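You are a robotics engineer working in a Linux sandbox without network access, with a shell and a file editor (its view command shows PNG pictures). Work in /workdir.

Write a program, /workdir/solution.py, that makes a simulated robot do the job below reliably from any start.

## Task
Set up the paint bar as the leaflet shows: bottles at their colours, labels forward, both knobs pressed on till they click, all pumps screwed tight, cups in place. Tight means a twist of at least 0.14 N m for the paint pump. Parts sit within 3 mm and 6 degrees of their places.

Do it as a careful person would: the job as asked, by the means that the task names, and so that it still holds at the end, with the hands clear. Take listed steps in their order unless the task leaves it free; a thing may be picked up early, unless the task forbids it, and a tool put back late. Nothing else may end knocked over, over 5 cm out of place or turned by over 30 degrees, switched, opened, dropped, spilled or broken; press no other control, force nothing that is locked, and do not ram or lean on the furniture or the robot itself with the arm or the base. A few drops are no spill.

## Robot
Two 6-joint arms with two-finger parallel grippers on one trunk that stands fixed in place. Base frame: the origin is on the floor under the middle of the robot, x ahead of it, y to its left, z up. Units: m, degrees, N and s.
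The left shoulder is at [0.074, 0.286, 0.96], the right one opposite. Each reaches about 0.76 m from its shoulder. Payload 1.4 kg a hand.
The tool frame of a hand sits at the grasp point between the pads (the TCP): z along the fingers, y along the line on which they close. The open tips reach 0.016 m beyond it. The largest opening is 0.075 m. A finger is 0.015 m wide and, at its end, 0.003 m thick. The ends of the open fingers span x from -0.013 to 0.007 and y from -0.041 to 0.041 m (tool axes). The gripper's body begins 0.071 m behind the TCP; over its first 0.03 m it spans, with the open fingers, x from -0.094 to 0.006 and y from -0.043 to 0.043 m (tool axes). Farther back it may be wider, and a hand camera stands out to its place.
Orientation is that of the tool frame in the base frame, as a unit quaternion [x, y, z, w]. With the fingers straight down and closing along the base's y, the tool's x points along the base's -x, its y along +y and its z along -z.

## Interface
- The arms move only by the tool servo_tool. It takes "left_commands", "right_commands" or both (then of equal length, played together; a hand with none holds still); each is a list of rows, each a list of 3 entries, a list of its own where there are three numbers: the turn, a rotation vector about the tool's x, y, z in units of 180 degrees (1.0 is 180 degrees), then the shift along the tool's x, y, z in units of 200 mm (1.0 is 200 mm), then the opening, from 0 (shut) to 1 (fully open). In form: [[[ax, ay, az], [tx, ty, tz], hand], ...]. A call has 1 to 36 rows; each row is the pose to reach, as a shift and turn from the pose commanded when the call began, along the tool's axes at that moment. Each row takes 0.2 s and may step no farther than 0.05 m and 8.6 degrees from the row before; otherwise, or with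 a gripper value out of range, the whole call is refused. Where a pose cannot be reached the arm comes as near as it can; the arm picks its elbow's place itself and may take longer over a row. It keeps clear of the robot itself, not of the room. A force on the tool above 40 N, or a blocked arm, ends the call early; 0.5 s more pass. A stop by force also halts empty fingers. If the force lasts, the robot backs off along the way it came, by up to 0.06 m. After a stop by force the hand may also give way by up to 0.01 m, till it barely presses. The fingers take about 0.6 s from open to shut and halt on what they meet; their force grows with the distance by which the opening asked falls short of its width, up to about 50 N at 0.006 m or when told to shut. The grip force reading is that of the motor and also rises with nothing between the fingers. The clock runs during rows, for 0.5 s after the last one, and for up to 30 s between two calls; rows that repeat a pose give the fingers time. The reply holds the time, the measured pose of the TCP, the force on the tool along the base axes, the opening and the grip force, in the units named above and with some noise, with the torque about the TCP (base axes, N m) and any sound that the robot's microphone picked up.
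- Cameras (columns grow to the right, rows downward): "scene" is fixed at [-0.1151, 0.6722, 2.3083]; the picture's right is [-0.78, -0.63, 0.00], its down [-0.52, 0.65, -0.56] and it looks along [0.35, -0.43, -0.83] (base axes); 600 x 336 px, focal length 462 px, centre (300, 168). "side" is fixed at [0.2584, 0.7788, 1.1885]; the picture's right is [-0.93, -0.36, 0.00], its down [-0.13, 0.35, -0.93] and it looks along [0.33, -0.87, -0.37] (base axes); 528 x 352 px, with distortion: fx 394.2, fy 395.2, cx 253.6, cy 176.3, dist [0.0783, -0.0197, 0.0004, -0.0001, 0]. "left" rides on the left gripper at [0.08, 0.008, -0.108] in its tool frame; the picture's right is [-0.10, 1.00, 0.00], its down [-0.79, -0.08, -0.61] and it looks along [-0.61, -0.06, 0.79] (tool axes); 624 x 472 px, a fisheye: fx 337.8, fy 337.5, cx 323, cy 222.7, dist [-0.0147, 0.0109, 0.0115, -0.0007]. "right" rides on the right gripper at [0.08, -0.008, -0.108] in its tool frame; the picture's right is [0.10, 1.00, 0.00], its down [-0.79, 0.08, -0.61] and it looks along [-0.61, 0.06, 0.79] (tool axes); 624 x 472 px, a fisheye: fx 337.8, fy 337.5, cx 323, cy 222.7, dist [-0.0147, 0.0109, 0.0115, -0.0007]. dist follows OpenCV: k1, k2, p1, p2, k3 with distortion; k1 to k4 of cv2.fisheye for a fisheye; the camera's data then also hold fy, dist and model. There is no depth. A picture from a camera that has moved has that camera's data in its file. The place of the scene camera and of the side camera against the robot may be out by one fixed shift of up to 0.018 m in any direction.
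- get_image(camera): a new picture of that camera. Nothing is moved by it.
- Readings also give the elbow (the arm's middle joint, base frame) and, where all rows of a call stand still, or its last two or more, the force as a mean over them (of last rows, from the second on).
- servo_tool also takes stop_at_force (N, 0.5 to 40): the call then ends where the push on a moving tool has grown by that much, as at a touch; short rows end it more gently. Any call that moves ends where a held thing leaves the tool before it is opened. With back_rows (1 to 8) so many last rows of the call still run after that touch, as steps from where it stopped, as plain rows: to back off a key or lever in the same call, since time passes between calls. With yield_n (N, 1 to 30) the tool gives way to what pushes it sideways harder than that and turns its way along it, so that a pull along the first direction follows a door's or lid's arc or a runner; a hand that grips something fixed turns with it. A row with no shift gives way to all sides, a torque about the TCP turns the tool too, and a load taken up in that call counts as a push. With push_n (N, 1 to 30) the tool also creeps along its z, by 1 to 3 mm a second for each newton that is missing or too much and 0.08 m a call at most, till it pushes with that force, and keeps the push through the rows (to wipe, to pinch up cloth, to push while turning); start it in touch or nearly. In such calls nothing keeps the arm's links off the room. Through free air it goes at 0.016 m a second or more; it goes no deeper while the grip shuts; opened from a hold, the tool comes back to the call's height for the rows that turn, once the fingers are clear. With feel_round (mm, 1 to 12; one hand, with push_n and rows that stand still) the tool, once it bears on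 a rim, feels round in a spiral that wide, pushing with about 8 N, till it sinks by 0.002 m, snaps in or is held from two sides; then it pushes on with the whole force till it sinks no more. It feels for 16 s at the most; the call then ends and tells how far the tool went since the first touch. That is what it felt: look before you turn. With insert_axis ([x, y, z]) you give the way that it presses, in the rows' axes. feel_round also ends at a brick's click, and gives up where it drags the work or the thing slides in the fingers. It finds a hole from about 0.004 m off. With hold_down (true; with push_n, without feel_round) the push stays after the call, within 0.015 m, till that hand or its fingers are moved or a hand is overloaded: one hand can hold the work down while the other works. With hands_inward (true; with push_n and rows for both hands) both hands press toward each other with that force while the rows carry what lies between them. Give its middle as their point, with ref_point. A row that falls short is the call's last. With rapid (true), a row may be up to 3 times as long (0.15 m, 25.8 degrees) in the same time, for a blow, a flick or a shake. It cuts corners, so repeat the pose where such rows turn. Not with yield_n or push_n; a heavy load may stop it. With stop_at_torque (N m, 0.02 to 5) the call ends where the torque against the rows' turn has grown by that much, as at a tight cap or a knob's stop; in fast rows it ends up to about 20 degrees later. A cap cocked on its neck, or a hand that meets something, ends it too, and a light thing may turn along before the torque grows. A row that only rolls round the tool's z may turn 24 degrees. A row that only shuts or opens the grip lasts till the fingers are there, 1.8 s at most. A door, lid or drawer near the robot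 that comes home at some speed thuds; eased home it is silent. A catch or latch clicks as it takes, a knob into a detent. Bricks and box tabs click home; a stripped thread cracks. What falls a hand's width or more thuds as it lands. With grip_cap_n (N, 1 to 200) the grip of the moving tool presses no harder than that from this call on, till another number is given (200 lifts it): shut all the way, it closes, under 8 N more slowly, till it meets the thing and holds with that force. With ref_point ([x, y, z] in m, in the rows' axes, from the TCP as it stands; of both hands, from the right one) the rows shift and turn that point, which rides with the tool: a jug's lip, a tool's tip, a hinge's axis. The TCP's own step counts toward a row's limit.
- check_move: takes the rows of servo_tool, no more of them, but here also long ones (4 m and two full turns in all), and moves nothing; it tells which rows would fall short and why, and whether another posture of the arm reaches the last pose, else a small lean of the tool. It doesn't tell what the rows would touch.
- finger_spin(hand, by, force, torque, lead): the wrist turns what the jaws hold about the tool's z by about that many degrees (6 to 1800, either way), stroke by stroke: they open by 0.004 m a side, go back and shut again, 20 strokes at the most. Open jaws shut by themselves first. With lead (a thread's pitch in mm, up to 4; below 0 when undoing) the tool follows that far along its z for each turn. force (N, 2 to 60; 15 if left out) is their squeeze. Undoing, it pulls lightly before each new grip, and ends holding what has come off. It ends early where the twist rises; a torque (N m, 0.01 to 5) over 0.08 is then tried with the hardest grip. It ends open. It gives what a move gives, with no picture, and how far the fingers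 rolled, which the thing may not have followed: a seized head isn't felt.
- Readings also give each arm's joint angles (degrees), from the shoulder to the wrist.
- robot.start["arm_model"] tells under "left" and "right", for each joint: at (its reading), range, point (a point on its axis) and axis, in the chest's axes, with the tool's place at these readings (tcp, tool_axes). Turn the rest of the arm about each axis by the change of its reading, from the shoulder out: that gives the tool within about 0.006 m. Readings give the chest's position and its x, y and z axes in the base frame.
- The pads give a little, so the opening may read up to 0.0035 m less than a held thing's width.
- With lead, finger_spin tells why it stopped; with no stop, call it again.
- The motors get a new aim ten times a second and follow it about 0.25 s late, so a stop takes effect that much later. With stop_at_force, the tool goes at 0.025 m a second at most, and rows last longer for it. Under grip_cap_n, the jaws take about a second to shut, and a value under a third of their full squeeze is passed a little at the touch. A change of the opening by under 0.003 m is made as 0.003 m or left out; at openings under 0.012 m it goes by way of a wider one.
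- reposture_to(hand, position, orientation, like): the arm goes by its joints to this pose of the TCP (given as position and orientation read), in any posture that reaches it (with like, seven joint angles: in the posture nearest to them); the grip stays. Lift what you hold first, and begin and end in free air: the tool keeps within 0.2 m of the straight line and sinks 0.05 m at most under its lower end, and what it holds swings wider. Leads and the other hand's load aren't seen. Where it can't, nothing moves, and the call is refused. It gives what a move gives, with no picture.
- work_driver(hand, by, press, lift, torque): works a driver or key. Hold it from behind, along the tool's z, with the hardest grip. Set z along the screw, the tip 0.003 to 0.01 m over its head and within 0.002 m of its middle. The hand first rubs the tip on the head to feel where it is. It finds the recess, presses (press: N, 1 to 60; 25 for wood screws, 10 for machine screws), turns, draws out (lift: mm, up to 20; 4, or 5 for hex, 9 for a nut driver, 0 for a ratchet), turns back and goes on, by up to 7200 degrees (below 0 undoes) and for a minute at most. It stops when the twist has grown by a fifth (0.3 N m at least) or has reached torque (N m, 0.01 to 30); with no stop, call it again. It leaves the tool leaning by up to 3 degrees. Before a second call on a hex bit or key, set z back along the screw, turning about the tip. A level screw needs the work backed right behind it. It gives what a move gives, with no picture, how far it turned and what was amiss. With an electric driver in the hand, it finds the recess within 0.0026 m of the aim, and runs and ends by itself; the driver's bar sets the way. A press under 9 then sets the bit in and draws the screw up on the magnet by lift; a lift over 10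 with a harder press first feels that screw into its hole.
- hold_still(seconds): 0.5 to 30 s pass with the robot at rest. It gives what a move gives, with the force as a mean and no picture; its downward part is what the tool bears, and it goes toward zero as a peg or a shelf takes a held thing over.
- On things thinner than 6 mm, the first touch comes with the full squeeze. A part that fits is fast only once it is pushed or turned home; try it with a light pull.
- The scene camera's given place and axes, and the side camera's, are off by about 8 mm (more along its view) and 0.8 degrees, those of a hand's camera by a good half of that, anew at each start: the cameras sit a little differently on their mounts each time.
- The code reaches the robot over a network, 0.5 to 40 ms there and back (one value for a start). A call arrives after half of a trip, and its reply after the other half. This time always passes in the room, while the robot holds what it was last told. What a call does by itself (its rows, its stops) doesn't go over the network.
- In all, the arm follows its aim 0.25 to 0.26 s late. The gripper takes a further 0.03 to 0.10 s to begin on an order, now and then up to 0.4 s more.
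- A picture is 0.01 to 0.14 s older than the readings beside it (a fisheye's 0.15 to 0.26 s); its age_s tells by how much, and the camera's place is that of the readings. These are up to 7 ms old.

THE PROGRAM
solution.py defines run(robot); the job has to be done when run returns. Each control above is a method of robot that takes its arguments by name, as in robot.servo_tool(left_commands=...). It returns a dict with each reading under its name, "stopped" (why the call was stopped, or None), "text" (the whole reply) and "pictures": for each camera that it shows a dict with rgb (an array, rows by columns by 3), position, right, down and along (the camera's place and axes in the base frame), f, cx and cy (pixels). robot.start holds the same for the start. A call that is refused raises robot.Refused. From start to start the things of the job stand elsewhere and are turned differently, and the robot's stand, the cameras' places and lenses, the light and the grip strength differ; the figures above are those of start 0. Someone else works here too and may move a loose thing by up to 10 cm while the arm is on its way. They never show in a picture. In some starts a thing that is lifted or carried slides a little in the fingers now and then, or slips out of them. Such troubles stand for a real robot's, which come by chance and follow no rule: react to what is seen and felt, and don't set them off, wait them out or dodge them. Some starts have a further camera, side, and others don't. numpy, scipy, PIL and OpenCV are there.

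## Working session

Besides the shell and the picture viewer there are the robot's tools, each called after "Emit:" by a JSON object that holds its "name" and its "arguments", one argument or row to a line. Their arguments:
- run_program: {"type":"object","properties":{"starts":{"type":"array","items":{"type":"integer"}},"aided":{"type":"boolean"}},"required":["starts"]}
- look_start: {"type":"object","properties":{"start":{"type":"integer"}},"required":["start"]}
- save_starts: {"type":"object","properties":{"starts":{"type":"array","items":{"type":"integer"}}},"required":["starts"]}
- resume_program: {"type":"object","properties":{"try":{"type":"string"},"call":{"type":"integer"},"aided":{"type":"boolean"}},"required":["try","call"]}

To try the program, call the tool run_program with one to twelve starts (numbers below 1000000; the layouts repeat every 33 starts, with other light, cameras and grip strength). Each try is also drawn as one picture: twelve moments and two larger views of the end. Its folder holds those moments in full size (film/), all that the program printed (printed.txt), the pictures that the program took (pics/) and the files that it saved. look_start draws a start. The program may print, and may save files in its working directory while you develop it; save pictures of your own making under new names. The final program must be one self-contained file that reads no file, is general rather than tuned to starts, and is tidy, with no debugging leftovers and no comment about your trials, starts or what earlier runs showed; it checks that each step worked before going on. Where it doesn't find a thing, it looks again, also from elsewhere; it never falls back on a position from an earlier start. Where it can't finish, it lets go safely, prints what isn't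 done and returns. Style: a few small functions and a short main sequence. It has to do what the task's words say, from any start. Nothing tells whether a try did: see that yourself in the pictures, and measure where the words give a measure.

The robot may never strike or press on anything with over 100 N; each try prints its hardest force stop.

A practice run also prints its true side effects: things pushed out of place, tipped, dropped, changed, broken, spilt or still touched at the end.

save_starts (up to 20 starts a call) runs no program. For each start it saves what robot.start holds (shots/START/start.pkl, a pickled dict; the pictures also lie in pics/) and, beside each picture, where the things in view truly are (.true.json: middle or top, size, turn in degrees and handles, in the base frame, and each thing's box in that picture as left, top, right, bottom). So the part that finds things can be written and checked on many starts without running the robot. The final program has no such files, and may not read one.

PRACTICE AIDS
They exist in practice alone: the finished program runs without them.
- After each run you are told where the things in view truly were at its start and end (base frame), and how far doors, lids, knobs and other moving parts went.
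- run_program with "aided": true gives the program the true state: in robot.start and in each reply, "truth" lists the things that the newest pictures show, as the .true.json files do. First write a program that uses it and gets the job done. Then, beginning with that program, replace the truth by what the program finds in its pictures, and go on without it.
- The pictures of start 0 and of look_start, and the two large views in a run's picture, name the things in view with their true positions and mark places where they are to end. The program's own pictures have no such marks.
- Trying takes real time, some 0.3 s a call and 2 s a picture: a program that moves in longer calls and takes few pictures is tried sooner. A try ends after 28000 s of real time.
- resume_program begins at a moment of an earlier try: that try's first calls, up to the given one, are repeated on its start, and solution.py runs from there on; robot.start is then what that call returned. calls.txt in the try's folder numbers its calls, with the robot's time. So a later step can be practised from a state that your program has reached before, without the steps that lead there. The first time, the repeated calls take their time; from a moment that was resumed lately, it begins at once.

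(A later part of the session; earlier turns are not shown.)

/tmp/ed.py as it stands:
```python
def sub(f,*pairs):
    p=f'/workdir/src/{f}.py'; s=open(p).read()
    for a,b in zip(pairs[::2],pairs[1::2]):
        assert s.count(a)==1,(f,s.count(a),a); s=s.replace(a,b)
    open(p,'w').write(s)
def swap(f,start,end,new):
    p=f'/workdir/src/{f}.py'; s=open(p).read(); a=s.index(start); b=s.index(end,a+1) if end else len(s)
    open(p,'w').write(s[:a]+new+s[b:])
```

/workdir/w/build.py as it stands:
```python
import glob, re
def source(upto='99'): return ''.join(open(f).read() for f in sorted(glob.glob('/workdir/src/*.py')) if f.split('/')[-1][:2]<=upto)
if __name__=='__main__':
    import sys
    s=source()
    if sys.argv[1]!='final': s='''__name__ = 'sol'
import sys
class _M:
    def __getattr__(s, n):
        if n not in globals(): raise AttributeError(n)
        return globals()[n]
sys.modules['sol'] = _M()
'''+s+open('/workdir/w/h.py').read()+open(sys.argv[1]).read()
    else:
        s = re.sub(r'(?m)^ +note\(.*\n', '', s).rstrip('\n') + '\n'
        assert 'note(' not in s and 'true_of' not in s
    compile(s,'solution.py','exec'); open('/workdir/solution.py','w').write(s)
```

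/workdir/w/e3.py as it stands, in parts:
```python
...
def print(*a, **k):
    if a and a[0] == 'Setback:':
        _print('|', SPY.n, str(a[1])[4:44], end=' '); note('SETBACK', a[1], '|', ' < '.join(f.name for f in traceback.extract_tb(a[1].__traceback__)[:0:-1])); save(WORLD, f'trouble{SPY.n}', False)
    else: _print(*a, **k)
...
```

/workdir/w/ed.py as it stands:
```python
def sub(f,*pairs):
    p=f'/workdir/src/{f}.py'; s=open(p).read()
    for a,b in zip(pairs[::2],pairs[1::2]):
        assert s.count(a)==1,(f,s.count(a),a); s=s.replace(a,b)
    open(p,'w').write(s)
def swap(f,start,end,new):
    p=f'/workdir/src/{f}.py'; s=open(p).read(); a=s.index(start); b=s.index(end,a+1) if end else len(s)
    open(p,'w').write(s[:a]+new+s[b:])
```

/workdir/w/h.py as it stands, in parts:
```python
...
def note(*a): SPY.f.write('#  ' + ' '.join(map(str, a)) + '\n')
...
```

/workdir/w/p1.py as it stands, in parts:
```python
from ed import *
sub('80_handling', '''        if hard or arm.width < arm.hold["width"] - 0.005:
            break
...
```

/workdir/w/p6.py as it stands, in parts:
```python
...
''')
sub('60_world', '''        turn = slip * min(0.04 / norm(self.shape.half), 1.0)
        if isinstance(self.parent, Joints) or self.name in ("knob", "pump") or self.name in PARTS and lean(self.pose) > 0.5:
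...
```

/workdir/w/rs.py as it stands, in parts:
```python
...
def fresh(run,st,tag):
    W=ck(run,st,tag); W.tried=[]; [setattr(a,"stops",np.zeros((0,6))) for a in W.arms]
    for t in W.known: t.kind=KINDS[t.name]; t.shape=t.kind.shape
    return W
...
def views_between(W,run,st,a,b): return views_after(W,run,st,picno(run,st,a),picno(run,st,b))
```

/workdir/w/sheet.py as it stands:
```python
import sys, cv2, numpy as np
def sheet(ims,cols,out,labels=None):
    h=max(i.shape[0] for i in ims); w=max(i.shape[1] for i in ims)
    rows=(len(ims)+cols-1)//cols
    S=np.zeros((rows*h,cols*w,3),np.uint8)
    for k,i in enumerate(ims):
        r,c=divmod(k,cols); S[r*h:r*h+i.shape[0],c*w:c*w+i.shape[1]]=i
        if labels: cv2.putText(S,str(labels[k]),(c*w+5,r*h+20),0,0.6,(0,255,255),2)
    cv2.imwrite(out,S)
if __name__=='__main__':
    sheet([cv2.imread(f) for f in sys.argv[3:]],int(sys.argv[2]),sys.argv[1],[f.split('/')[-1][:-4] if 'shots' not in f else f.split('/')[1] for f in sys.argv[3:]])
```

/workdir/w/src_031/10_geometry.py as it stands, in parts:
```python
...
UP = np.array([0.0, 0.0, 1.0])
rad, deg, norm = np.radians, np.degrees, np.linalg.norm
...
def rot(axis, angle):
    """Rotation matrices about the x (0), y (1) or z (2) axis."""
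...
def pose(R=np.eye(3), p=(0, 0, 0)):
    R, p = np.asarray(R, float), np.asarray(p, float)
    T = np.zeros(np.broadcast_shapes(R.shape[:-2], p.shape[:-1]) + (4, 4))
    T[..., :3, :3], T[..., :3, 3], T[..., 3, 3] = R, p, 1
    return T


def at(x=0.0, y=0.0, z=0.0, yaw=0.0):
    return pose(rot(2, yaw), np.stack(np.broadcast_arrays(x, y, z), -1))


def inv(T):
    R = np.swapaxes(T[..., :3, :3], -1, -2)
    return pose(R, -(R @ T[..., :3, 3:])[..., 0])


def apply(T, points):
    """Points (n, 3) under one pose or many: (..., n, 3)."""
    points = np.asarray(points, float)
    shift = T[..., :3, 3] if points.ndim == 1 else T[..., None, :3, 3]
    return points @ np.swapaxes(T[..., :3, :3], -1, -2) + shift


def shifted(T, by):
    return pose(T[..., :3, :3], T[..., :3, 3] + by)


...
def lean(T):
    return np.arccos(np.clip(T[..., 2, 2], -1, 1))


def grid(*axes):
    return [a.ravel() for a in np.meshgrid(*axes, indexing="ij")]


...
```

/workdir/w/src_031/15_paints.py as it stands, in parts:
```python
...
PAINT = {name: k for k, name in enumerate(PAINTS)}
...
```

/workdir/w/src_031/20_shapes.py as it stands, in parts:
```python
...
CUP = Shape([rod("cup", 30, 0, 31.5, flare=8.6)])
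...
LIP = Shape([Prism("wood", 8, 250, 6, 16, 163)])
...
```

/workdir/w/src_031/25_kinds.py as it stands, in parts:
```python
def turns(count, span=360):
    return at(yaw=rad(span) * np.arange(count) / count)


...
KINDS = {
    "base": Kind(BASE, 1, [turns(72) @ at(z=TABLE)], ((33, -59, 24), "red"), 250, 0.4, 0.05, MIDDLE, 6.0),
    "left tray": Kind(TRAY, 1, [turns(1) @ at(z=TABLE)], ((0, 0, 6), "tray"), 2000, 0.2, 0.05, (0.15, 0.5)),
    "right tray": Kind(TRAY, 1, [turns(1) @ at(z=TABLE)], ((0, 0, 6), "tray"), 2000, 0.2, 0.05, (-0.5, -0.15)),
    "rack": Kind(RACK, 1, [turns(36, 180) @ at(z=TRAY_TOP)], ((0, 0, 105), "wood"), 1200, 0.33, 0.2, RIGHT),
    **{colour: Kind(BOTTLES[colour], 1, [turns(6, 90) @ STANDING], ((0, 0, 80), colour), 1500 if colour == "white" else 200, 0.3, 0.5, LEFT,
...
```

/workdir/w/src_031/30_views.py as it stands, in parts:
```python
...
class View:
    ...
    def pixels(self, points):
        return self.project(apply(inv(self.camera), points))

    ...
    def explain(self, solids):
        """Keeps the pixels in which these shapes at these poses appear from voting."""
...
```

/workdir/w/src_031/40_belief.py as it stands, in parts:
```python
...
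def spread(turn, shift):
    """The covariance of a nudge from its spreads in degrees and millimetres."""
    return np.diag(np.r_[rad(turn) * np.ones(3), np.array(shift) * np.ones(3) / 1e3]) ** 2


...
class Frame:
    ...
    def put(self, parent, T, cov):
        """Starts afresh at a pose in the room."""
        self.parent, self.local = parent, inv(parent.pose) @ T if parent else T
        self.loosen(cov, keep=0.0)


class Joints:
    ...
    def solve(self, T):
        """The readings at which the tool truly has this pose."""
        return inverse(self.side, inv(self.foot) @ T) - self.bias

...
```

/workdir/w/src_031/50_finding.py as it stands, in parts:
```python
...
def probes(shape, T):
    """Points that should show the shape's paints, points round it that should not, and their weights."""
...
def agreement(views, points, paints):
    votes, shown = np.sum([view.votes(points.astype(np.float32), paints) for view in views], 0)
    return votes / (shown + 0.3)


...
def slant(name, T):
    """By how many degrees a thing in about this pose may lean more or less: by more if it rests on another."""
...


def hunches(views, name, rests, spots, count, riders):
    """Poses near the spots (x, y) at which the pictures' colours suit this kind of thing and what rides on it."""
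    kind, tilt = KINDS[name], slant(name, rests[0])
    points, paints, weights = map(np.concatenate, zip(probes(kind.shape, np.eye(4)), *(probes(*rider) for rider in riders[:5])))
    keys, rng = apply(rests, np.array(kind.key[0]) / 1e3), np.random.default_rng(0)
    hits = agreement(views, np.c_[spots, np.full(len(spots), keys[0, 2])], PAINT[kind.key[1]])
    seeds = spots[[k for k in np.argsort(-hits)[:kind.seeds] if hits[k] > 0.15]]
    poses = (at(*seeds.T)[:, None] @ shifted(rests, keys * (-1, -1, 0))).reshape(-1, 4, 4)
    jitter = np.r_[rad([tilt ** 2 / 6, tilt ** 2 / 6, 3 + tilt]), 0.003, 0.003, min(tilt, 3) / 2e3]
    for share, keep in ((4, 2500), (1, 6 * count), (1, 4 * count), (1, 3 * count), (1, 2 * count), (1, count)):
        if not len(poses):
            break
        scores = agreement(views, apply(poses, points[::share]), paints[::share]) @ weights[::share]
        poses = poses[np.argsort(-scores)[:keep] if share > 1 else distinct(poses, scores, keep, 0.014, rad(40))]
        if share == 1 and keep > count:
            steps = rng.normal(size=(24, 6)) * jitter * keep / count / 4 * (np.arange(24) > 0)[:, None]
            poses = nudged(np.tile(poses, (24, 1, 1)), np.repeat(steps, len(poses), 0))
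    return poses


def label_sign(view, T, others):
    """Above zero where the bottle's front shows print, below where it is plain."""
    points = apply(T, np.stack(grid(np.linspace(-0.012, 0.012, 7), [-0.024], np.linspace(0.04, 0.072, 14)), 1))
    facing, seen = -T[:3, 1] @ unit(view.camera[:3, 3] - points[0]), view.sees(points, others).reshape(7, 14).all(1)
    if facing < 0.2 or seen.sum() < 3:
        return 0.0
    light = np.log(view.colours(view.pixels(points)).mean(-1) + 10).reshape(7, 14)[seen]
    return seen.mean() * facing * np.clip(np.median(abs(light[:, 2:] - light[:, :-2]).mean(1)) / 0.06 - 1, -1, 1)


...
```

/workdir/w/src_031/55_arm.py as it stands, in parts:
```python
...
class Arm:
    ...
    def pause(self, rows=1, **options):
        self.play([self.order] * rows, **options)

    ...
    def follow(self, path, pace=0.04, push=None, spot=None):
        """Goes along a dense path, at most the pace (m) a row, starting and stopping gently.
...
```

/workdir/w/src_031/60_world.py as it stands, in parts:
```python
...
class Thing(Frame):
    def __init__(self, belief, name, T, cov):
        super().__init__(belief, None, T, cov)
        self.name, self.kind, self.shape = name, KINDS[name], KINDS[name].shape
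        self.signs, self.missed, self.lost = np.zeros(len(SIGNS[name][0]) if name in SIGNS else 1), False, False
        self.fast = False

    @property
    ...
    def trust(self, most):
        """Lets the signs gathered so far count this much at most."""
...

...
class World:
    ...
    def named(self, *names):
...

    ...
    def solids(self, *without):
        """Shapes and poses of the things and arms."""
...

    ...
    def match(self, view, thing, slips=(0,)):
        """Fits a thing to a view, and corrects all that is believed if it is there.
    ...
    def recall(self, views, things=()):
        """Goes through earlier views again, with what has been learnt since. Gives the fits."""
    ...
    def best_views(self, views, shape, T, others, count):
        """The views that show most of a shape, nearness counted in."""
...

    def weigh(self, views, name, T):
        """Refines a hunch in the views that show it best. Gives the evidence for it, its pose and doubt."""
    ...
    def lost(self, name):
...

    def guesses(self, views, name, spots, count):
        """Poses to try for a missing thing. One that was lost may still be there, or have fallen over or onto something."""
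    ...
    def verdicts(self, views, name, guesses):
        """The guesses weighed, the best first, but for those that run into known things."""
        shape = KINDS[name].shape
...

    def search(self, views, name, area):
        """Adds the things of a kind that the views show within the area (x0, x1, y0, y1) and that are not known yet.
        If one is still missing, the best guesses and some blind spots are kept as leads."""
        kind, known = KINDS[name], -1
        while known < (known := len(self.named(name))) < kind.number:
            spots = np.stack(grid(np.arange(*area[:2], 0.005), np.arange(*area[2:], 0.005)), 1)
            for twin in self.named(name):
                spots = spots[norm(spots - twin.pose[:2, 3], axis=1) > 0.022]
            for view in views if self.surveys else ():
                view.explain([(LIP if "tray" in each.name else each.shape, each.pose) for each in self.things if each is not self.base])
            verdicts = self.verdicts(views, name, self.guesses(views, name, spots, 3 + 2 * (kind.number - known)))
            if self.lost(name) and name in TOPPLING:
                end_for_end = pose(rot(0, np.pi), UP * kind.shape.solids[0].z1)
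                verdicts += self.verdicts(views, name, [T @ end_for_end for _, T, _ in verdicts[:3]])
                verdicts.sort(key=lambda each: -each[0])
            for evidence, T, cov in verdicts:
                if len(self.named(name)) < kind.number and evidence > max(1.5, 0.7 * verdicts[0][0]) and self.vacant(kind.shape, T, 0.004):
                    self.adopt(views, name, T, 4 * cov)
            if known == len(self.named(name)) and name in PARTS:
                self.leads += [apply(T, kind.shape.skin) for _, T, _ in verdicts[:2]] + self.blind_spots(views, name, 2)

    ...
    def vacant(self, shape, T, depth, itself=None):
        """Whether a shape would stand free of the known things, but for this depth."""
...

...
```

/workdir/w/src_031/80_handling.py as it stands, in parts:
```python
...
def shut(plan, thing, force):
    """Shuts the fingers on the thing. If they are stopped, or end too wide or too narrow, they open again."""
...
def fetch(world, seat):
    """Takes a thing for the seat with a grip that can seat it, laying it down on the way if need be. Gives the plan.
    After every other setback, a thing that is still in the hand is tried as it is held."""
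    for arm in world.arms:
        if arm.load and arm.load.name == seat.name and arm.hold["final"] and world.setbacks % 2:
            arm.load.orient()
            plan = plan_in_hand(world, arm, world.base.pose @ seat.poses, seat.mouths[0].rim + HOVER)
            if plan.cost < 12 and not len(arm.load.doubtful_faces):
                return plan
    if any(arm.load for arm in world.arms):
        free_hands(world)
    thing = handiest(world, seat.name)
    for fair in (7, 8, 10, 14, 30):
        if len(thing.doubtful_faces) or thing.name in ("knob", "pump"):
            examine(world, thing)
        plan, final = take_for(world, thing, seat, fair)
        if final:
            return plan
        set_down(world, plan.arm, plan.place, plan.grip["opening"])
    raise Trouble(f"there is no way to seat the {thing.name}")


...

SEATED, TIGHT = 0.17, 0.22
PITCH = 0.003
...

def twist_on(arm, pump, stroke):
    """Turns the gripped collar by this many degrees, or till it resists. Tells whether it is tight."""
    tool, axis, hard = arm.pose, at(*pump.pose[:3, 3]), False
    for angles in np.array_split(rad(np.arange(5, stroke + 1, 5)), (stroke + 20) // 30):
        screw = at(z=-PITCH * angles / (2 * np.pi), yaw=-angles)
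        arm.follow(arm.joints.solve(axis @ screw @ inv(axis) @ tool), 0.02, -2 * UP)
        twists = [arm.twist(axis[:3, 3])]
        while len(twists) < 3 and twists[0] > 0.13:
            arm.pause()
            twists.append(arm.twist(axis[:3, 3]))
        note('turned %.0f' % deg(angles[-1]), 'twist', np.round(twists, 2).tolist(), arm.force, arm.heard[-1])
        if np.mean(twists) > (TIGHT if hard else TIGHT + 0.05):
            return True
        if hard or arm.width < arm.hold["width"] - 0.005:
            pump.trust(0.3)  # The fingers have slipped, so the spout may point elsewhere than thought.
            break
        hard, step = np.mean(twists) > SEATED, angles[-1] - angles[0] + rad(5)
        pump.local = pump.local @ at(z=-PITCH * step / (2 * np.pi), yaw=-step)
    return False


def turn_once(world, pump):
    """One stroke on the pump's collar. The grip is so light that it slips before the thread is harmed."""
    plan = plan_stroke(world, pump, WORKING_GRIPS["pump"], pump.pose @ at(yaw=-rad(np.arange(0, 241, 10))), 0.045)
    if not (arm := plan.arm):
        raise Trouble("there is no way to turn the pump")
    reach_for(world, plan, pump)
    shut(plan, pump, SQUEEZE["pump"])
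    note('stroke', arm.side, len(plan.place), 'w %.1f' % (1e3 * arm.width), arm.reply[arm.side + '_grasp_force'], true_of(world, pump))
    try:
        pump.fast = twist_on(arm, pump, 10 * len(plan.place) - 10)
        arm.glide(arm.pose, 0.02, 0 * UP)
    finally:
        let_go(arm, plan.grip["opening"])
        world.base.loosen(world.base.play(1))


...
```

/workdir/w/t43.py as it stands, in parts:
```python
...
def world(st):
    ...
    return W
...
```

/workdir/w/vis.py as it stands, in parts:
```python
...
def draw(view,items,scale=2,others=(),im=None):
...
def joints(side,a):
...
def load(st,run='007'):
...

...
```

```bash
cd /workdir/w; cat > t115.py <<'EOF'
from rs import *
import time
E=fresh(31,124,'trouble2224')
v=pickle.load(open('/workdir/runs/031_start124/v_2279.pkl','rb'))
for n,T in v[7]:
    if n=='cup': print(n,T[:3,3],T[:3,2])
TRUE=[T for n,T in v[7] if n=='cup' and lean(T)>0.5][0]
for a,b in ((1611,1718),(1718,1818),(1818,1916)):
    W=fresh(31,124,f'trouble{a}'); V=views_between(W,31,124,a,b)[:16]
    for x in V: x.table=np.median(x.arm.tables,0)
    W.recall(V,[W.base]); W.recall(V)
    e,T2,_=W.weigh(V,'cup',TRUE); print(a,len(V),'evidence at the true pose %.1f'%e,T2[:3,3],T2[:3,2],W.vacant(CUP,TRUE,0.008),W.vacant(CUP,T2,0.004), 'lost at',[t.middle for t in W.lost('cup')])
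    spots=np.stack(grid(np.arange(W.edge,0.85,0.005),np.arange(-0.7,0.7,0.005)),1)
    for tw in W.named('cup'): spots=spots[norm(spots-tw.pose[:2,3],axis=1)>0.022]
    for x in V: x.explain([(LIP if "tray" in each.name else each.shape, each.pose) for each in W.things if each is not W.base])
    G=W.guesses(V,'cup',spots,5); c=apply(TRUE,CUP.centre)
    for T in G:
        if norm(apply(T,CUP.centre)-c)<0.03: print('   guess',apply(T,CUP.centre),T[:3,2],W.vacant(CUP,T,0.008),'%.1f'%W.weigh(V,'cup',T)[0])
    print('  best',[('%.1f'%e,apply(T,CUP.centre)) for e,T,_ in W.verdicts(V,'cup',G)[:4]])
    if a==1611:
        B=W.best_views(V,CUP,TRUE,W.solids(*W.arms),6); ims=[]
        for x in B:
            im=draw(x,[(CUP,T2,(0,255,0))],3,W.solids(*W.arms)); p=(x.pixels(c)*3).astype(int); h=150
            im=cv2.copyMakeBorder(im,h,h,h,h,0); ims.append(im[p[1]:p[1]+2*h,p[0]:p[0]+2*h])
        sheet(ims,3,'/workdir/w/a.png',[str(x.n) for x in B])
EOF
timeout 500 python t115.py
```

```text
cup [0.38 0.05 0.76] [-0.  0.  1.]
cup [ 0.38 -0.01  0.76] [-0.  0.  1.]
cup [ 0.38 -0.08  0.76] [-0.  0.  1.]
cup [0.32 0.17 0.76] [-0.99  0.06  0.11]
1611 16 evidence at the true pose 3.9 [0.32 0.17 0.75] [-0.99  0.07  0.11] True True lost at [array([0.38, 0.06, 0.78])]
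   guess [0.3  0.15 0.77] [-0.84 -0.53 -0.09] True -2.2
  best [('-0.3', array([0.45, 0.16, 0.81])), ('-0.6', array([ 0.74, -0.16,  0.76])), ('-1.0', array([0.32, 0.03, 0.9 ])), ('-1.0', array([ 0.85, -0.14,  0.76]))]
1718 16 evidence at the true pose 3.6 [0.32 0.17 0.75] [-0.99  0.08  0.13] True True lost at [array([0.38, 0.06, 0.78])]
  best [('0.0', array([0.48, 0.03, 0.78])), ('-0.2', array([0.35, 0.01, 0.88])), ('-1.1', array([ 0.49, -0.07,  0.76])), ('-1.2', array([ 0.83, -0.14,  0.76]))]
1818 16 evidence at the true pose 5.7 [0.32 0.17 0.75] [-0.99  0.05  0.12] True True lost at [array([0.38, 0.06, 0.78])]
   guess [0.29 0.15 0.77] [-0.22 -0.02  0.98] True -1.6
   guess [0.3  0.15 0.77] [-0.91 -0.29  0.28] True -2.1
   guess [0.3  0.15 0.77] [-0.88 -0.47  0.12] True -2.7
   guess [0.29 0.16 0.77] [ 0.05  0.35 -0.93] True -1.6
  best [('-1.1', array([0.36, 0.1 , 0.88])), ('-1.1', array([0.35, 0.12, 0.88])), ('-1.1', array([0.38, 0.11, 0.88])), ('-1.2', array([0.44, 0.16, 0.81]))]
```

View /workdir/w/a.png

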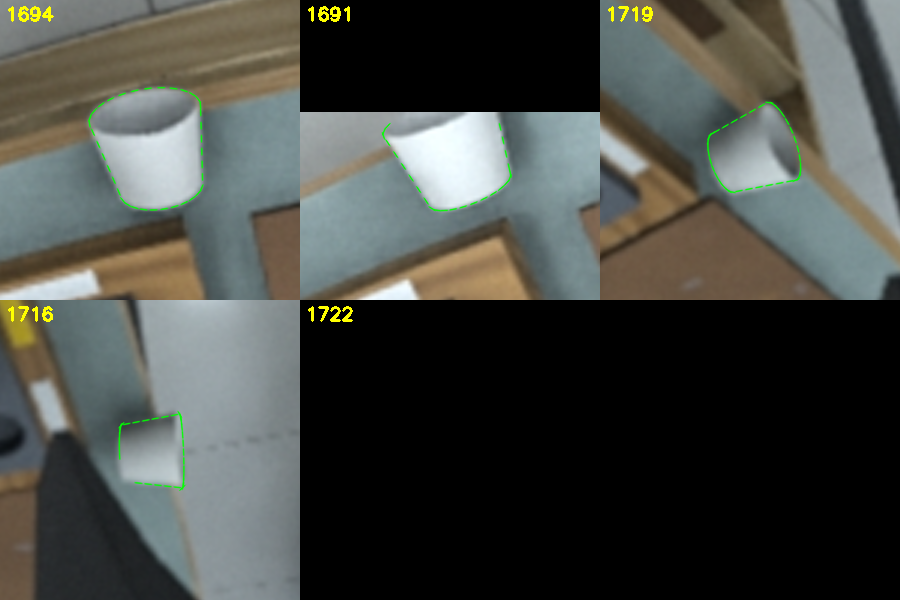

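```bash
cd /workdir/w; cat > t116.py <<'EOF'
from rs import *
import vis
v=pickle.load(open('/workdir/runs/031_start124/v_2279.pkl','rb'))
TRUE=[T for n,T in v[7] if n=='cup' and lean(T)>0.5][0]; np.set_printoptions(precision=3)
for a,b in ((1611,1718),(1718,1818),(1818,1916)):
    W=fresh(31,124,f'trouble{a}'); V=views_between(W,31,124,a,b)[:16]
    for x in V: x.table=np.median(x.arm.tables,0)
    W.recall(V,[W.base]); W.recall(V)
    for x in V: x.explain([(LIP if "tray" in each.name else each.shape, each.pose) for each in W.things if each is not W.base])
    key=apply(TRUE,(0,0,0.02)); c=apply(TRUE,CUP.centre)
    print(a,'edge',W.edge,'key',key,'hit',[(p,round(float(agreement(V,key[None],PAINT[p])[0]),2)) for p in ('cup','white','steel','table')])
    pts,pa,w=probes(CUP,np.eye(4)); print('   score at truth',agreement(V,apply(TRUE,pts),pa)@w)
    for x0 in (W.edge,W.edge-0.02):
        spots=np.stack(grid(np.arange(x0,0.85,0.005),np.arange(-0.7,0.7,0.005)),1)
        hits=agreement(V,np.c_[spots,np.full(len(spots),0.76)],PAINT['cup']); near=norm(spots-key[:2],axis=1)<0.008
        print('   x0 %.3f'%x0,'hits>0.15',(hits>0.15).sum(),'best near',hits[near].max(initial=0),'rank',(hits>hits[near].max(initial=0)).sum())
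        H=hunches(V,'cup',KINDS['cup'].fallen[0],spots,5,[])
        print('   ',[(np.round(apply(T,CUP.centre)[:2],2).tolist(),round(float(agreement(V,apply(T,pts),pa)@w),2)) for T in H])
EOF
timeout 500 python t116.py
```

```text
1611 edge 0.30400000000000016 key [0.299 0.174 0.758] hit [('cup', 0.06), ('white', 0.85), ('steel', 0.0), ('table', 0.01)]
   score at truth 0.13813850603851488
   x0 0.304 hits>0.15 1503 best near 0.09618941916389197 rank 3561
    [([0.83, -0.15], 0.28), ([0.85, -0.14], 0.27), ([0.82, -0.15], 0.26), ([0.84, -0.15], 0.26), ([0.86, -0.14], 0.26)]
   x0 0.284 hits>0.15 1975 best near 0.13315093479252169 rank 2573
    [([0.83, -0.15], 0.28), ([0.85, -0.14], 0.27), ([0.82, -0.15], 0.26), ([0.86, -0.14], 0.26), ([0.85, -0.15], 0.25)]
1718 edge 0.30400000000000016 key [0.299 0.174 0.758] hit [('cup', 0.04), ('white', 0.88), ('steel', 0.0), ('table', 0.01)]
   score at truth 0.09158086064451947
   x0 0.304 hits>0.15 1888 best near 0.05179430262671106 rank 5898
    [([0.83, -0.14], 0.32), ([0.86, -0.14], 0.31), ([0.85, -0.14], 0.31), ([0.84, -0.14], 0.3), ([0.83, -0.15], 0.3)]
   x0 0.284 hits>0.15 2299 best near 0.21605623381428044 rank 1076
    [([0.83, -0.14], 0.32), ([0.86, -0.14], 0.31), ([0.85, -0.14], 0.31), ([0.84, -0.14], 0.3), ([0.83, -0.15], 0.3)]
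1818 edge 0.30400000000000016 key [0.299 0.174 0.758] hit [('cup', 0.08), ('white', 0.84), ('steel', 0.0), ('table', 0.01)]
   score at truth 0.1519745870644669
   x0 0.304 hits>0.15 1667 best near 0.09710550887021477 rank 3410
    [([0.87, -0.11], 0.35), ([0.79, -0.15], 0.35), ([0.77, -0.16], 0.34), ([0.77, -0.16], 0.32), ([0.78, -0.15], 0.32)]
   x0 0.284 hits>0.15 2135 best near 0.15126050420168066 rank 2106
    [([0.87, -0.11], 0.35), ([0.79, -0.15], 0.35), ([0.77, -0.16], 0.34), ([0.77, -0.16], 0.32), ([0.78, -0.15], 0.32)]
```

```bash
cd /workdir/w; cat > p2.py <<'EOF'
from ed import *
sub('50_finding', '''def hunches(views, name, rests, spots, count, riders):
    """Poses near the spots (x, y) at which the pictures' colours suit this kind of thing and what rides on it."""
    kind, tilt = KINDS[name], slant(name, rests[0])
''', '''def hunches(views, name, rests, spots, count, riders):
    """Poses near the spots (x, y) at which the pictures' colours suit this kind of thing and what rides on it."""
    kind, tilt = KINDS[name], slant(name, rests[0])

    def suit(points, paints):
        lit = name == "cup" and lean(rests[0]) > 0.5  # A fallen cup turns its wall to the light.
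        return agreement(views, points, paints) + (agreement(views, points, PAINT["white"]) if lit else 0)

''',
'hits = agreement(views, np.c_[spots', 'hits = suit(np.c_[spots',
'scores = agreement(views, apply(poses, points[::share])', 'scores = suit(apply(poses, points[::share])')

swap('80_handling', 'def twist_on(', 'def turn_once(', '''def felt_twist(arm, point):
    """The twist about an upright axis. Where there seems to be some, it is read three times."""
    twists = [arm.twist(point)]
    while len(twists) < 3 and twists[0] > SNUG:
        arm.pause()
        twists.append(arm.twist(point))
    note('twist', np.round(twists, 2).tolist(), arm.force, arm.heard[-1])
    return np.mean(twists)


def screw(degrees):
    return at(z=-PITCH * degrees / 360, yaw=-rad(degrees))


def twist_on(arm, pump, stroke):
    """Turns the gripped collar by this many degrees, or till it is tight. Once it resists, the steps are short."""
    tool, axis, turned, resisted = arm.pose, at(*pump.pose[:3, 3]), 0, 0
    while turned < stroke and not pump.fast:
        step = min(10 if pump.snug else 30, stroke - turned)
        tools = axis @ screw(turned + np.arange(5, step + 1, 5)) @ inv(axis) @ tool
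        arm.follow(arm.joints.solve(tools), 0.02, -2 * UP)
        pump.local, turned, resisted = pump.local @ screw(step), turned + step, resisted + pump.snug
        note('turned', turned)
        twist = felt_twist(arm, axis[:3, 3])
        pump.fast, pump.snug = twist > TIGHT, twist > SNUG or 0 < resisted < 4
        if resisted >= 4 or arm.width < arm.hold["width"] - 0.005:
            pump.trust(0.3)  # The fingers have slipped, so the spout may point elsewhere than thought.
            return


''')
sub('80_handling', 'SEATED, TIGHT = 0.17, 0.22', 'SNUG, TIGHT = 0.11, 0.25  # N m as read, with a margin for the joints\' friction.',
'        pump.fast = twist_on(arm, pump, 10 * len(plan.place) - 10)', '        twist_on(arm, pump, 10 * len(plan.place) - 10)')
sub('60_world', '        self.fast = False\n', '        self.snug, self.fast = False, False\n')
sub('90_main', '''    for arm in world.arms:
        if arm.load and arm.width < 0.002:
''', '''    for arm in world.arms:
        if arm.load:
            arm.pause(8)  # Emptied fingers take a while to shut.
        if arm.load and arm.width < 0.002:
''')
EOF
python p2.py; grep -n "def swap" -A8 ed.py; sed -n '/^SNUG/,/^FASTEN/p' ../src/80_handling.py | sed -n '26,100p'; timeout 400 python t115.py; grep -l "missing \[('cup'" ../runs/*/log.txt
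```

```text
6:def swap(f,start,end,new):
7-    p=f'/workdir/src/{f}.py'; s=open(p).read(); a=s.index(start); b=s.index(end,a+1) if end else len(s)
8-    open(p,'w').write(s[:a]+new+s[b:])
    if not knob.fast:
        raise Trouble("the knob does not click")


def felt_twist(arm, point):
    """The twist about an upright axis. Where there seems to be some, it is read three times."""
    twists = [arm.twist(point)]
    while len(twists) < 3 and twists[0] > SNUG:
        arm.pause()
        twists.append(arm.twist(point))
    note('twist', np.round(twists, 2).tolist(), arm.force, arm.heard[-1])
    return np.mean(twists)


def screw(degrees):
    return at(z=-PITCH * degrees / 360, yaw=-rad(degrees))


def twist_on(arm, pump, stroke):
    """Turns the gripped collar by this many degrees, or till it is tight. Once it resists, the steps are short."""
    tool, axis, turned, resisted = arm.pose, at(*pump.pose[:3, 3]), 0, 0
    while turned < stroke and not pump.fast:
        step = min(10 if pump.snug else 30, stroke - turned)
        tools = axis @ screw(turned + np.arange(5, step + 1, 5)) @ inv(axis) @ tool
        arm.follow(arm.joints.solve(tools), 0.02, -2 * UP)
        pump.local, turned, resisted = pump.local @ screw(step), turned + step, resisted + pump.snug
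        note('turned', turned)
        twist = felt_twist(arm, axis[:3, 3])
        pump.fast, pump.snug = twist > TIGHT, twist > SNUG or 0 < resisted < 4
        if resisted >= 4 or arm.width < arm.hold["width"] - 0.005:
            pump.trust(0.3)  # The fingers have slipped, so the spout may point elsewhere than thought.
            return


def turn_once(world, pump):
    """One stroke on the pump's collar. The grip is so light that it slips before the thread is harmed."""
    plan = plan_stroke(world, pump, WORKING_GRIPS["pump"], pump.pose @ at(yaw=-rad(np.arange(0, 241, 10))), 0.045)
    if not (arm := plan.arm):
        raise Trouble("there is no way to turn the pump")
    reach_for(world, plan, pump)
    shut(plan, pump, SQUEEZE["pump"])
    note('stroke', arm.side, len(plan.place), 'w %.1f' % (1e3 * arm.width), arm.reply[arm.side + '_grasp_force'], true_of(world, pump))
    try:
        twist_on(arm, pump, 10 * len(plan.place) - 10)
        arm.glide(arm.pose, 0.02, 0 * UP)
    finally:
        let_go(arm, plan.grip["opening"])
        world.base.loosen(world.base.play(1))


def screw_on(world, pump):
    pump.trust(0.3 if world.setbacks else 1.5)
    for _ in range(24):
        if len(pump.doubtful_faces):
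            examine(world, pump)
        pump.orient()
        pump.trust(1.5)
        turn_once(world, pump)
        if pump.fast:
            return
    raise Trouble("the pump does not get tight")


FASTEN = {"knob": press_on, "pump": screw_on}
cup [0.38 0.05 0.76] [-0.  0.  1.]
cup [ 0.38 -0.01  0.76] [-0.  0.  1.]
cup [ 0.38 -0.08  0.76] [-0.  0.  1.]
cup [0.32 0.17 0.76] [-0.99  0.06  0.11]
1611 16 evidence at the true pose 3.9 [0.32 0.17 0.75] [-0.99  0.07  0.11] True True lost at [array([0.38, 0.06, 0.78])]
   guess [0.31 0.17 0.76] [-0.89 -0.37  0.27] True -1.4
   guess [0.3  0.17 0.76] [0.48 0.88 0.01] True -2.0
   guess [0.3  0.18 0.76] [ 0.05 -0.01 -1.  ] True -0.0
   guess [0.3  0.17 0.76] [ 0.05  0.03 -1.  ] True -0.8
   guess [0.3  0.17 0.76] [ 0.15  0.87 -0.46] True -0.9
   guess [0.3  0.17 0.76] [ 0.77  0.51 -0.38] True -1.9
   guess [0.3  0.17 0.77] [-0.9  -0.22  0.37] True 5.1
   guess [0.31 0.17 0.76] [-0.77  0.59 -0.24] True -2.9
   guess [0.31 0.17 0.77] [-0.27  0.96 -0.07] True -1.4
   guess [0.3  0.17 0.77] [ 0.04  0.79 -0.61] True -1.5
   guess [0.3  0.16 0.77] [ 0.    0.96 -0.28] True -0.5
   guess [0.29 0.17 0.77] [ 0.76 -0.05 -0.65] True -0.5
   guess [0.3  0.17 0.77] [-0.61  0.71 -0.35] True -3.1
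   guess [0.3  0.17 0.77] [-0.49  0.84 -0.21] True -2.0
   guess [0.3  0.17 0.77] [ 0.1   0.27 -0.96] True -1.3
   guess [0.31 0.17 0.77] [-0.16 -0.04 -0.99] True -0.4
   guess [0.3  0.17 0.77] [ 0.15 -0.06 -0.99] True -0.3
   guess [0.3  0.18 0.77] [ 0.17 -0.15 -0.97] True -0.5
   guess [0.3  0.18 0.78] [-0.04 -0.14 -0.99] True -0.5
   guess [0.3  0.17 0.78] [-0.01  0.26 -0.96] True -0.4
   guess [0.3  0.17 0.78] [-0.44  0.07 -0.9 ] True -0.4
  best [('5.1', array([0.3 , 0.17, 0.76])), ('-0.0', array([0.3 , 0.17, 0.76])), ('-0.3', array([0.3 , 0.17, 0.77])), ('-0.4', array([0.3 , 0.17, 0.77]))]
1718 16 evidence at the true pose 3.6 [0.32 0.17 0.75] [-0.99  0.08  0.13] True True lost at [array([0.38, 0.06, 0.78])]
   guess [0.31 0.17 0.76] [-0.48  0.87  0.08] True -2.3
   guess [0.3  0.17 0.76] [0.52 0.85 0.11] True -2.0
   guess [0.31 0.17 0.76] [-0.04  0.01 -1.  ] True -2.0
   guess [0.3  0.17 0.76] [ 0.64  0.66 -0.39] True -1.8
   guess [0.31 0.17 0.77] [-0.44  0.9   0.05] True -2.4
   guess [0.31 0.18 0.77] [-0.81  0.56 -0.14] True -1.5
   guess [0.3  0.18 0.76] [ 0.96  0.11 -0.27] True -1.1
   guess [0.3  0.17 0.77] [0.2  0.97 0.16] True -2.0
   guess [0.3  0.17 0.77] [ 0.27  0.79 -0.55] True -1.7
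   guess [0.3  0.18 0.77] [-0.43  0.78 -0.45] True -1.9
   guess [0.29 0.18 0.77] [ 0.47 -0.58 -0.67] True -1.7
   guess [0.3  0.18 0.77] [-0.87  0.37 -0.32] True -2.8
   guess [0.3  0.17 0.78] [-0.71  0.58 -0.41] True -2.6
   guess [0.3  0.18 0.77] [ 0.09 -0.17 -0.98] True -2.0
   guess [0.3  0.18 0.77] [-0.12 -0.48 -0.87] True -1.1
   guess [0.3  0.17 0.77] [-0.    0.19 -0.98] True -0.4
   guess [0.3  0.17 0.78] [ 0.14  0.47 -0.87] True -1.5
   guess [0.3  0.17 0.78] [-0.09  0.18 -0.98] True -0.2
   guess [0.31 0.18 0.78] [-0.07 -0.28 -0.96] True -0.8
   guess [0.3  0.17 0.78] [-0.17  0.17 -0.97] True -2.2
   guess [0.3  0.17 0.78] [-0.03  0.38 -0.92] True -0.2
  best [('-0.2', array([0.29, 0.17, 0.78])), ('-0.2', array([0.29, 0.17, 0.78])), ('-0.3', array([0.29, 0.17, 0.79])), ('-0.4', array([0.3 , 0.17, 0.77]))]
1818 16 evidence at the true pose 5.7 [0.32 0.17 0.75] [-0.99  0.05  0.12] True True lost at [array([0.38, 0.06, 0.78])]
   guess [0.31 0.17 0.76] [0.6  0.8  0.04] True -2.0
   guess [0.31 0.18 0.76] [-0.89 -0.4   0.21] True -1.3
   guess [0.31 0.17 0.76] [-0.49  0.85  0.2 ] True -1.9
   guess [0.31 0.17 0.76] [ 0.01 -0.06 -1.  ] True -1.2
   guess [0.32 0.17 0.76] [-0.06 -0.09 -0.99] True -1.8
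   guess [0.29 0.15 0.77] [-0.22 -0.02  0.98] True -1.6
   guess [0.3  0.17 0.76] [ 0.24  0.73 -0.64] True -2.1
   guess [0.31 0.17 0.76] [-0.27  0.78 -0.56] True -1.6
   guess [0.31 0.17 0.76] [-0.86  0.38 -0.34] True -1.5
   guess [0.29 0.17 0.76] [ 0.53  0.76 -0.38] True -2.5
   guess [0.31 0.18 0.77] [-0.93 -0.36 -0.  ] True -0.9
   guess [0.29 0.17 0.77] [ 0.56  0.58 -0.59] True -2.5
   guess [0.3  0.16 0.77] [-0.12  0.87 -0.47] True -0.9
   guess [0.3  0.16 0.77] [-0.05  0.95 -0.32] True -1.1
   guess [0.3  0.18 0.77] [-0.   -0.38 -0.93] True -1.4
   guess [0.29 0.17 0.78] [ 0.31  0.22 -0.92] True -2.2
   guess [0.3  0.17 0.77] [ 0.12  0.42 -0.9 ] True -1.7
   guess [0.31 0.17 0.77] [-0.21  0.22 -0.95] True -0.3
   guess [0.3  0.16 0.78] [-0.19  0.6  -0.78] True -1.8
   guess [0.3  0.18 0.78] [ 0.01 -0.2  -0.98] True -0.4
   guess [0.3  0.18 0.78] [-0.16 -0.33 -0.93] True -1.7
   guess [0.31 0.17 0.78] [-0.2   0.16 -0.97] True -0.6
  best [('-0.3', array([0.3 , 0.17, 0.77])), ('-0.4', array([0.3 , 0.18, 0.78])), ('-0.6', array([0.3 , 0.17, 0.77])), ('-0.6', array([0.33, 0.06, 0.9 ]))]
../runs/018_start3/log.txt
../runs/020_start13/log.txt
../runs/023_start38/log.txt
../runs/023_start40/log.txt
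../runs/023_start6/log.txt
../runs/023_start64/log.txt
../runs/024_start84/log.txt
../runs/024_start86/log.txt
../runs/024_start90/log.txt
../runs/024_start92/log.txt
../runs/031_start124/log.txt
```

```bash
cd /workdir/w; cat > p3.py <<'EOF'
from ed import *
sub('60_world', '''                end_for_end = pose(rot(0, np.pi), UP * kind.shape.solids[0].z1)
                verdicts += self.verdicts(views, name, [T @ end_for_end for _, T, _ in verdicts[:3]])
''', '''                verdicts += self.verdicts(views, name, [way for _, T, _ in verdicts[:3] for way in lookalikes(name, T)])
''')
sub('50_finding', '''def label_sign(''', '''def lookalikes(name, T):
    """Other poses of a fallen bottle or cup that colours alone do not tell from this one."""
    shape = KINDS[name].shape
    others = turns(18) @ KINDS[name].fallen[0][0] if name == "cup" else np.zeros((0, 4, 4))
    end_for_end = T @ pose(rot(0, np.pi), UP * shape.solids[0].z1)
    return [end_for_end, *shifted(others, (apply(T, shape.centre) - apply(others, shape.centre)) * (1, 1, 0))]


def label_sign(''')
EOF
python p3.py
cat > t117.py <<'EOF'
from rs import *
import vis,re,time
cases=[]
for f in ['023_start38','023_start40','023_start6','023_start64','024_start84','024_start86','024_start90','024_start92','020_start13','031_start124']:
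    n=0; a=None; k=0
    if not os.path.exists(f'/workdir/runs/{f}/pics'): continue
    for l in open(f'/workdir/runs/{f}/log.txt',errors='ignore'):
        if m:=re.match(r'(\d+) ',l): n=int(m[1])
        if m:=re.match(r'# *\[trouble(\d+)',l): a=int(m[1])
        if "missing [('cup'" in l and a and k<(4 if '124' in f else 2): cases.append((int(f[:3]),int(f[9:]),a,n)); a=None; k+=1
for run,st,a,b in cases[int(sys.argv[1])::2]:
    try:
        W=fresh(run,st,f'trouble{a}'); V=views_between(W,run,st,a,b)[:16]
        for t in W.known: t.snug=False
        for x in V: x.table=np.median(x.arm.tables,0)
        if not W.lost('cup'):
            c=[t for t in W.named('cup') if t.parent is not W.base and t.parent]; 
            for t in c: t.put(None,t.pose,spread(1,1)); t.lost=True
        W.recall(V,[W.base]); W.recall(V); n0=W.named('cup'); t0=time.process_time(); W.leads=[]
        W.search(V,'cup',(W.edge,0.85,-0.7,0.7))
        print(run,st,a,len(V),len(n0),'->',[(np.round(t.middle,3).tolist(),int(deg(lean(t.pose)))) for t in W.named('cup') if t not in n0],'leads',[np.round(p.mean(0),2).tolist() for p in W.leads[:2]],'%.0fs'%(time.process_time()-t0),flush=True)
    except Exception as e: print(run,st,a,'ERR',repr(e)[:100])
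EOF
(timeout 550 python t117.py 0 > o0.txt &  timeout 550 python t117.py 1 > o1.txt; wait); sort o0.txt o1.txt
```

```text
23 38 145 16 4 -> [] leads [] 0s
23 38 255 16 3 -> [] leads [[0.83, 0.12, 0.76], [0.83, 0.12, 0.76]] 14s
23 40 1185 16 4 -> [] leads [] 0s
23 6 2035 16 3 -> [([0.371, 0.328, 0.763], 79)] leads [] 13s
23 64 1040 16 3 -> [] leads [[0.75, -0.29, 0.76], [0.75, -0.29, 0.76]] 13s
23 64 897 16 3 -> [] leads [[0.84, 0.11, 0.76], [0.85, 0.11, 0.76]] 13s
24 84 171 16 4 -> [] leads [] 0s
24 84 1991 16 3 -> [] leads [[0.74, 0.15, 0.76], [0.74, 0.15, 0.76]] 14s
24 86 1693 16 3 -> [] leads [[0.31, 0.13, 0.76], [0.34, 0.29, 0.79]] 13s
24 86 1926 16 3 -> [] leads [[0.77, -0.17, 0.76], [0.77, -0.18, 0.76]] 11s
24 90 1794 16 3 -> [] leads [[0.85, -0.22, 0.76], [0.85, -0.21, 0.76]] 16s
24 90 1935 16 3 -> [] leads [[0.86, 0.19, 0.76], [0.82, 0.19, 0.76]] 13s
24 92 1545 16 3 -> [([0.424, 0.14, 0.762], 1)] leads [] 14s
24 92 1747 16 3 -> [] leads [[0.48, -0.18, 0.77], [0.48, -0.19, 0.78]] 12s
31 124 1458 16 3 -> [([0.362, 0.275, 0.763], 82)] leads [] 12s
31 124 1611 16 3 -> [([0.303, 0.174, 0.757], 83)] leads [] 13s
31 124 1718 16 3 -> [([0.302, 0.175, 0.757], 82)] leads [] 13s
31 124 1818 16 3 -> [([0.303, 0.174, 0.757], 83)] leads [] 13s
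```

```bash
cd /workdir/w; cat > t118.py <<'EOF'
from rs import *
ims=[];lab=[]
W=fresh(31,124,'trouble1458'); V=views_between(W,31,124,1458,1576)[:16]
for x in V: x.table=np.median(x.arm.tables,0)
W.recall(V,[W.base]); W.recall(V); c=np.array([0.362,0.275,0.763])
for x in W.best_views(V,CUP,at(*c),W.solids(*W.arms),2):
    im=cv2.resize(x.rgb[...,::-1],None,fx=1.5,fy=1.5); p=(x.pixels(c)*1.5).astype(int); h=150; cv2.circle(im,tuple(p.tolist()),3,(0,0,255),-1)
    im=cv2.copyMakeBorder(im,h,h,h,h,0); ims.append(im[p[1]:p[1]+2*h,p[0]:p[0]+2*h]); lab.append('124.%d'%x.n)
for r in ('023_start38','023_start64','024_start84','024_start86','024_start90','024_start92'):
    fs=sorted(glob.glob(f'/workdir/runs/{r}/film/*'))
    f=[x for x in fs if 'scene' in x][-1] if any('scene' in x for x in fs) else fs[-1]
    im=cv2.imread(f); H,Wd=im.shape[:2]; print(r,f.split('/')[-1],im.shape)
    ims.append(cv2.resize(im[int(.15*H):int(.95*H),int(.25*Wd):int(.25*Wd)+int(.8*H)],(300,300))); lab.append(r[4:])
sheet(ims,4,'/workdir/w/a.png',lab)
EOF
python t118.py; for r in 023_start38 023_start64 024_start84 024_start86 024_start90 024_start92; do echo $r; tail -c 330 ../runs/$r/printed.txt | tr '\n' ' '; echo; done
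```

```text
023_start38 11_4935s.png (400, 640, 3)
023_start64 11_2898s.png (400, 640, 3)
024_start84 11_4809s.png (400, 640, 3)
024_start86 11_4570s.png (400, 640, 3)
024_start90 11_4304s.png (400, 640, 3)
024_start92 11_4738s.png (400, 640, 3)
023_start38
ing [('cup', 1)] | 2154 up is to be seen missing [('cup', 1)] | 2252 up is to be seen missing [('cup', 1)] | 2352 up is to be seen missing [('cup', 1)] | 2450 up is to be seen missing [('cup', 1)] | 2548 up is to be seen  FAILED 15 en2548  undone ['white', 'plate', 'knob', 'knob', 'pump', 'pump', 'pump', 'pump', 'cup'] cpu 1103 
023_start64
issing [('cup', 1)] | 1441 up is to be seen missing [('cup', 1)] | 1539 up is to be seen missing [('cup', 1)] | 1640 up is to be seen missing [('cup', 1)] | 1738 up is to be seen missing [('cup', 1)] | 1836 up is to be seen  FAILED 15 en1836  undone ['red', 'plate', 'knob', 'knob', 'pump', 'pump', 'pump', 'pump', 'cup'] cpu 511 
024_start84
 up is to be seen missing [('cup', 1)] | 2301 up is to be seen missing [('cup', 1)] | 2403 up is to be seen missing [('cup', 1)] | 2503 up is to be seen missing [('cup', 1)] | 2601 up is to be seen missing [('cup', 1)] | 2701 up is to be seen missing [('cup', 1)] | 2801 up is to be seen  FAILED 15 en2801  undone ['cup'] cpu 752 
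024_start86
 up is to be seen missing [('cup', 1)] | 2233 up is to be seen missing [('cup', 1)] | 2332 up is to be seen missing [('cup', 1)] | 2432 up is to be seen missing [('cup', 1)] | 2532 up is to be seen missing [('cup', 1)] | 2632 up is to be seen missing [('cup', 1)] | 2734 up is to be seen  FAILED 15 en2734  undone ['cup'] cpu 709 
024_start90
 up is to be seen missing [('cup', 1)] | 2238 up is to be seen missing [('cup', 1)] | 2336 up is to be seen missing [('cup', 1)] | 2434 up is to be seen missing [('cup', 1)] | 2534 up is to be seen missing [('cup', 1)] | 2632 up is to be seen missing [('cup', 1)] | 2730 up is to be seen  FAILED 15 en2730  undone ['cup'] cpu 606 
024_start92
 up is to be seen missing [('cup', 1)] | 2196 up is to be seen missing [('cup', 1)] | 2300 up is to be seen missing [('cup', 1)] | 2406 up is to be seen missing [('cup', 1)] | 2508 up is to be seen missing [('cup', 1)] | 2606 up is to be seen missing [('cup', 1)] | 2711 up is to be seen  FAILED 15 en2711  undone ['cup'] cpu 779 
```

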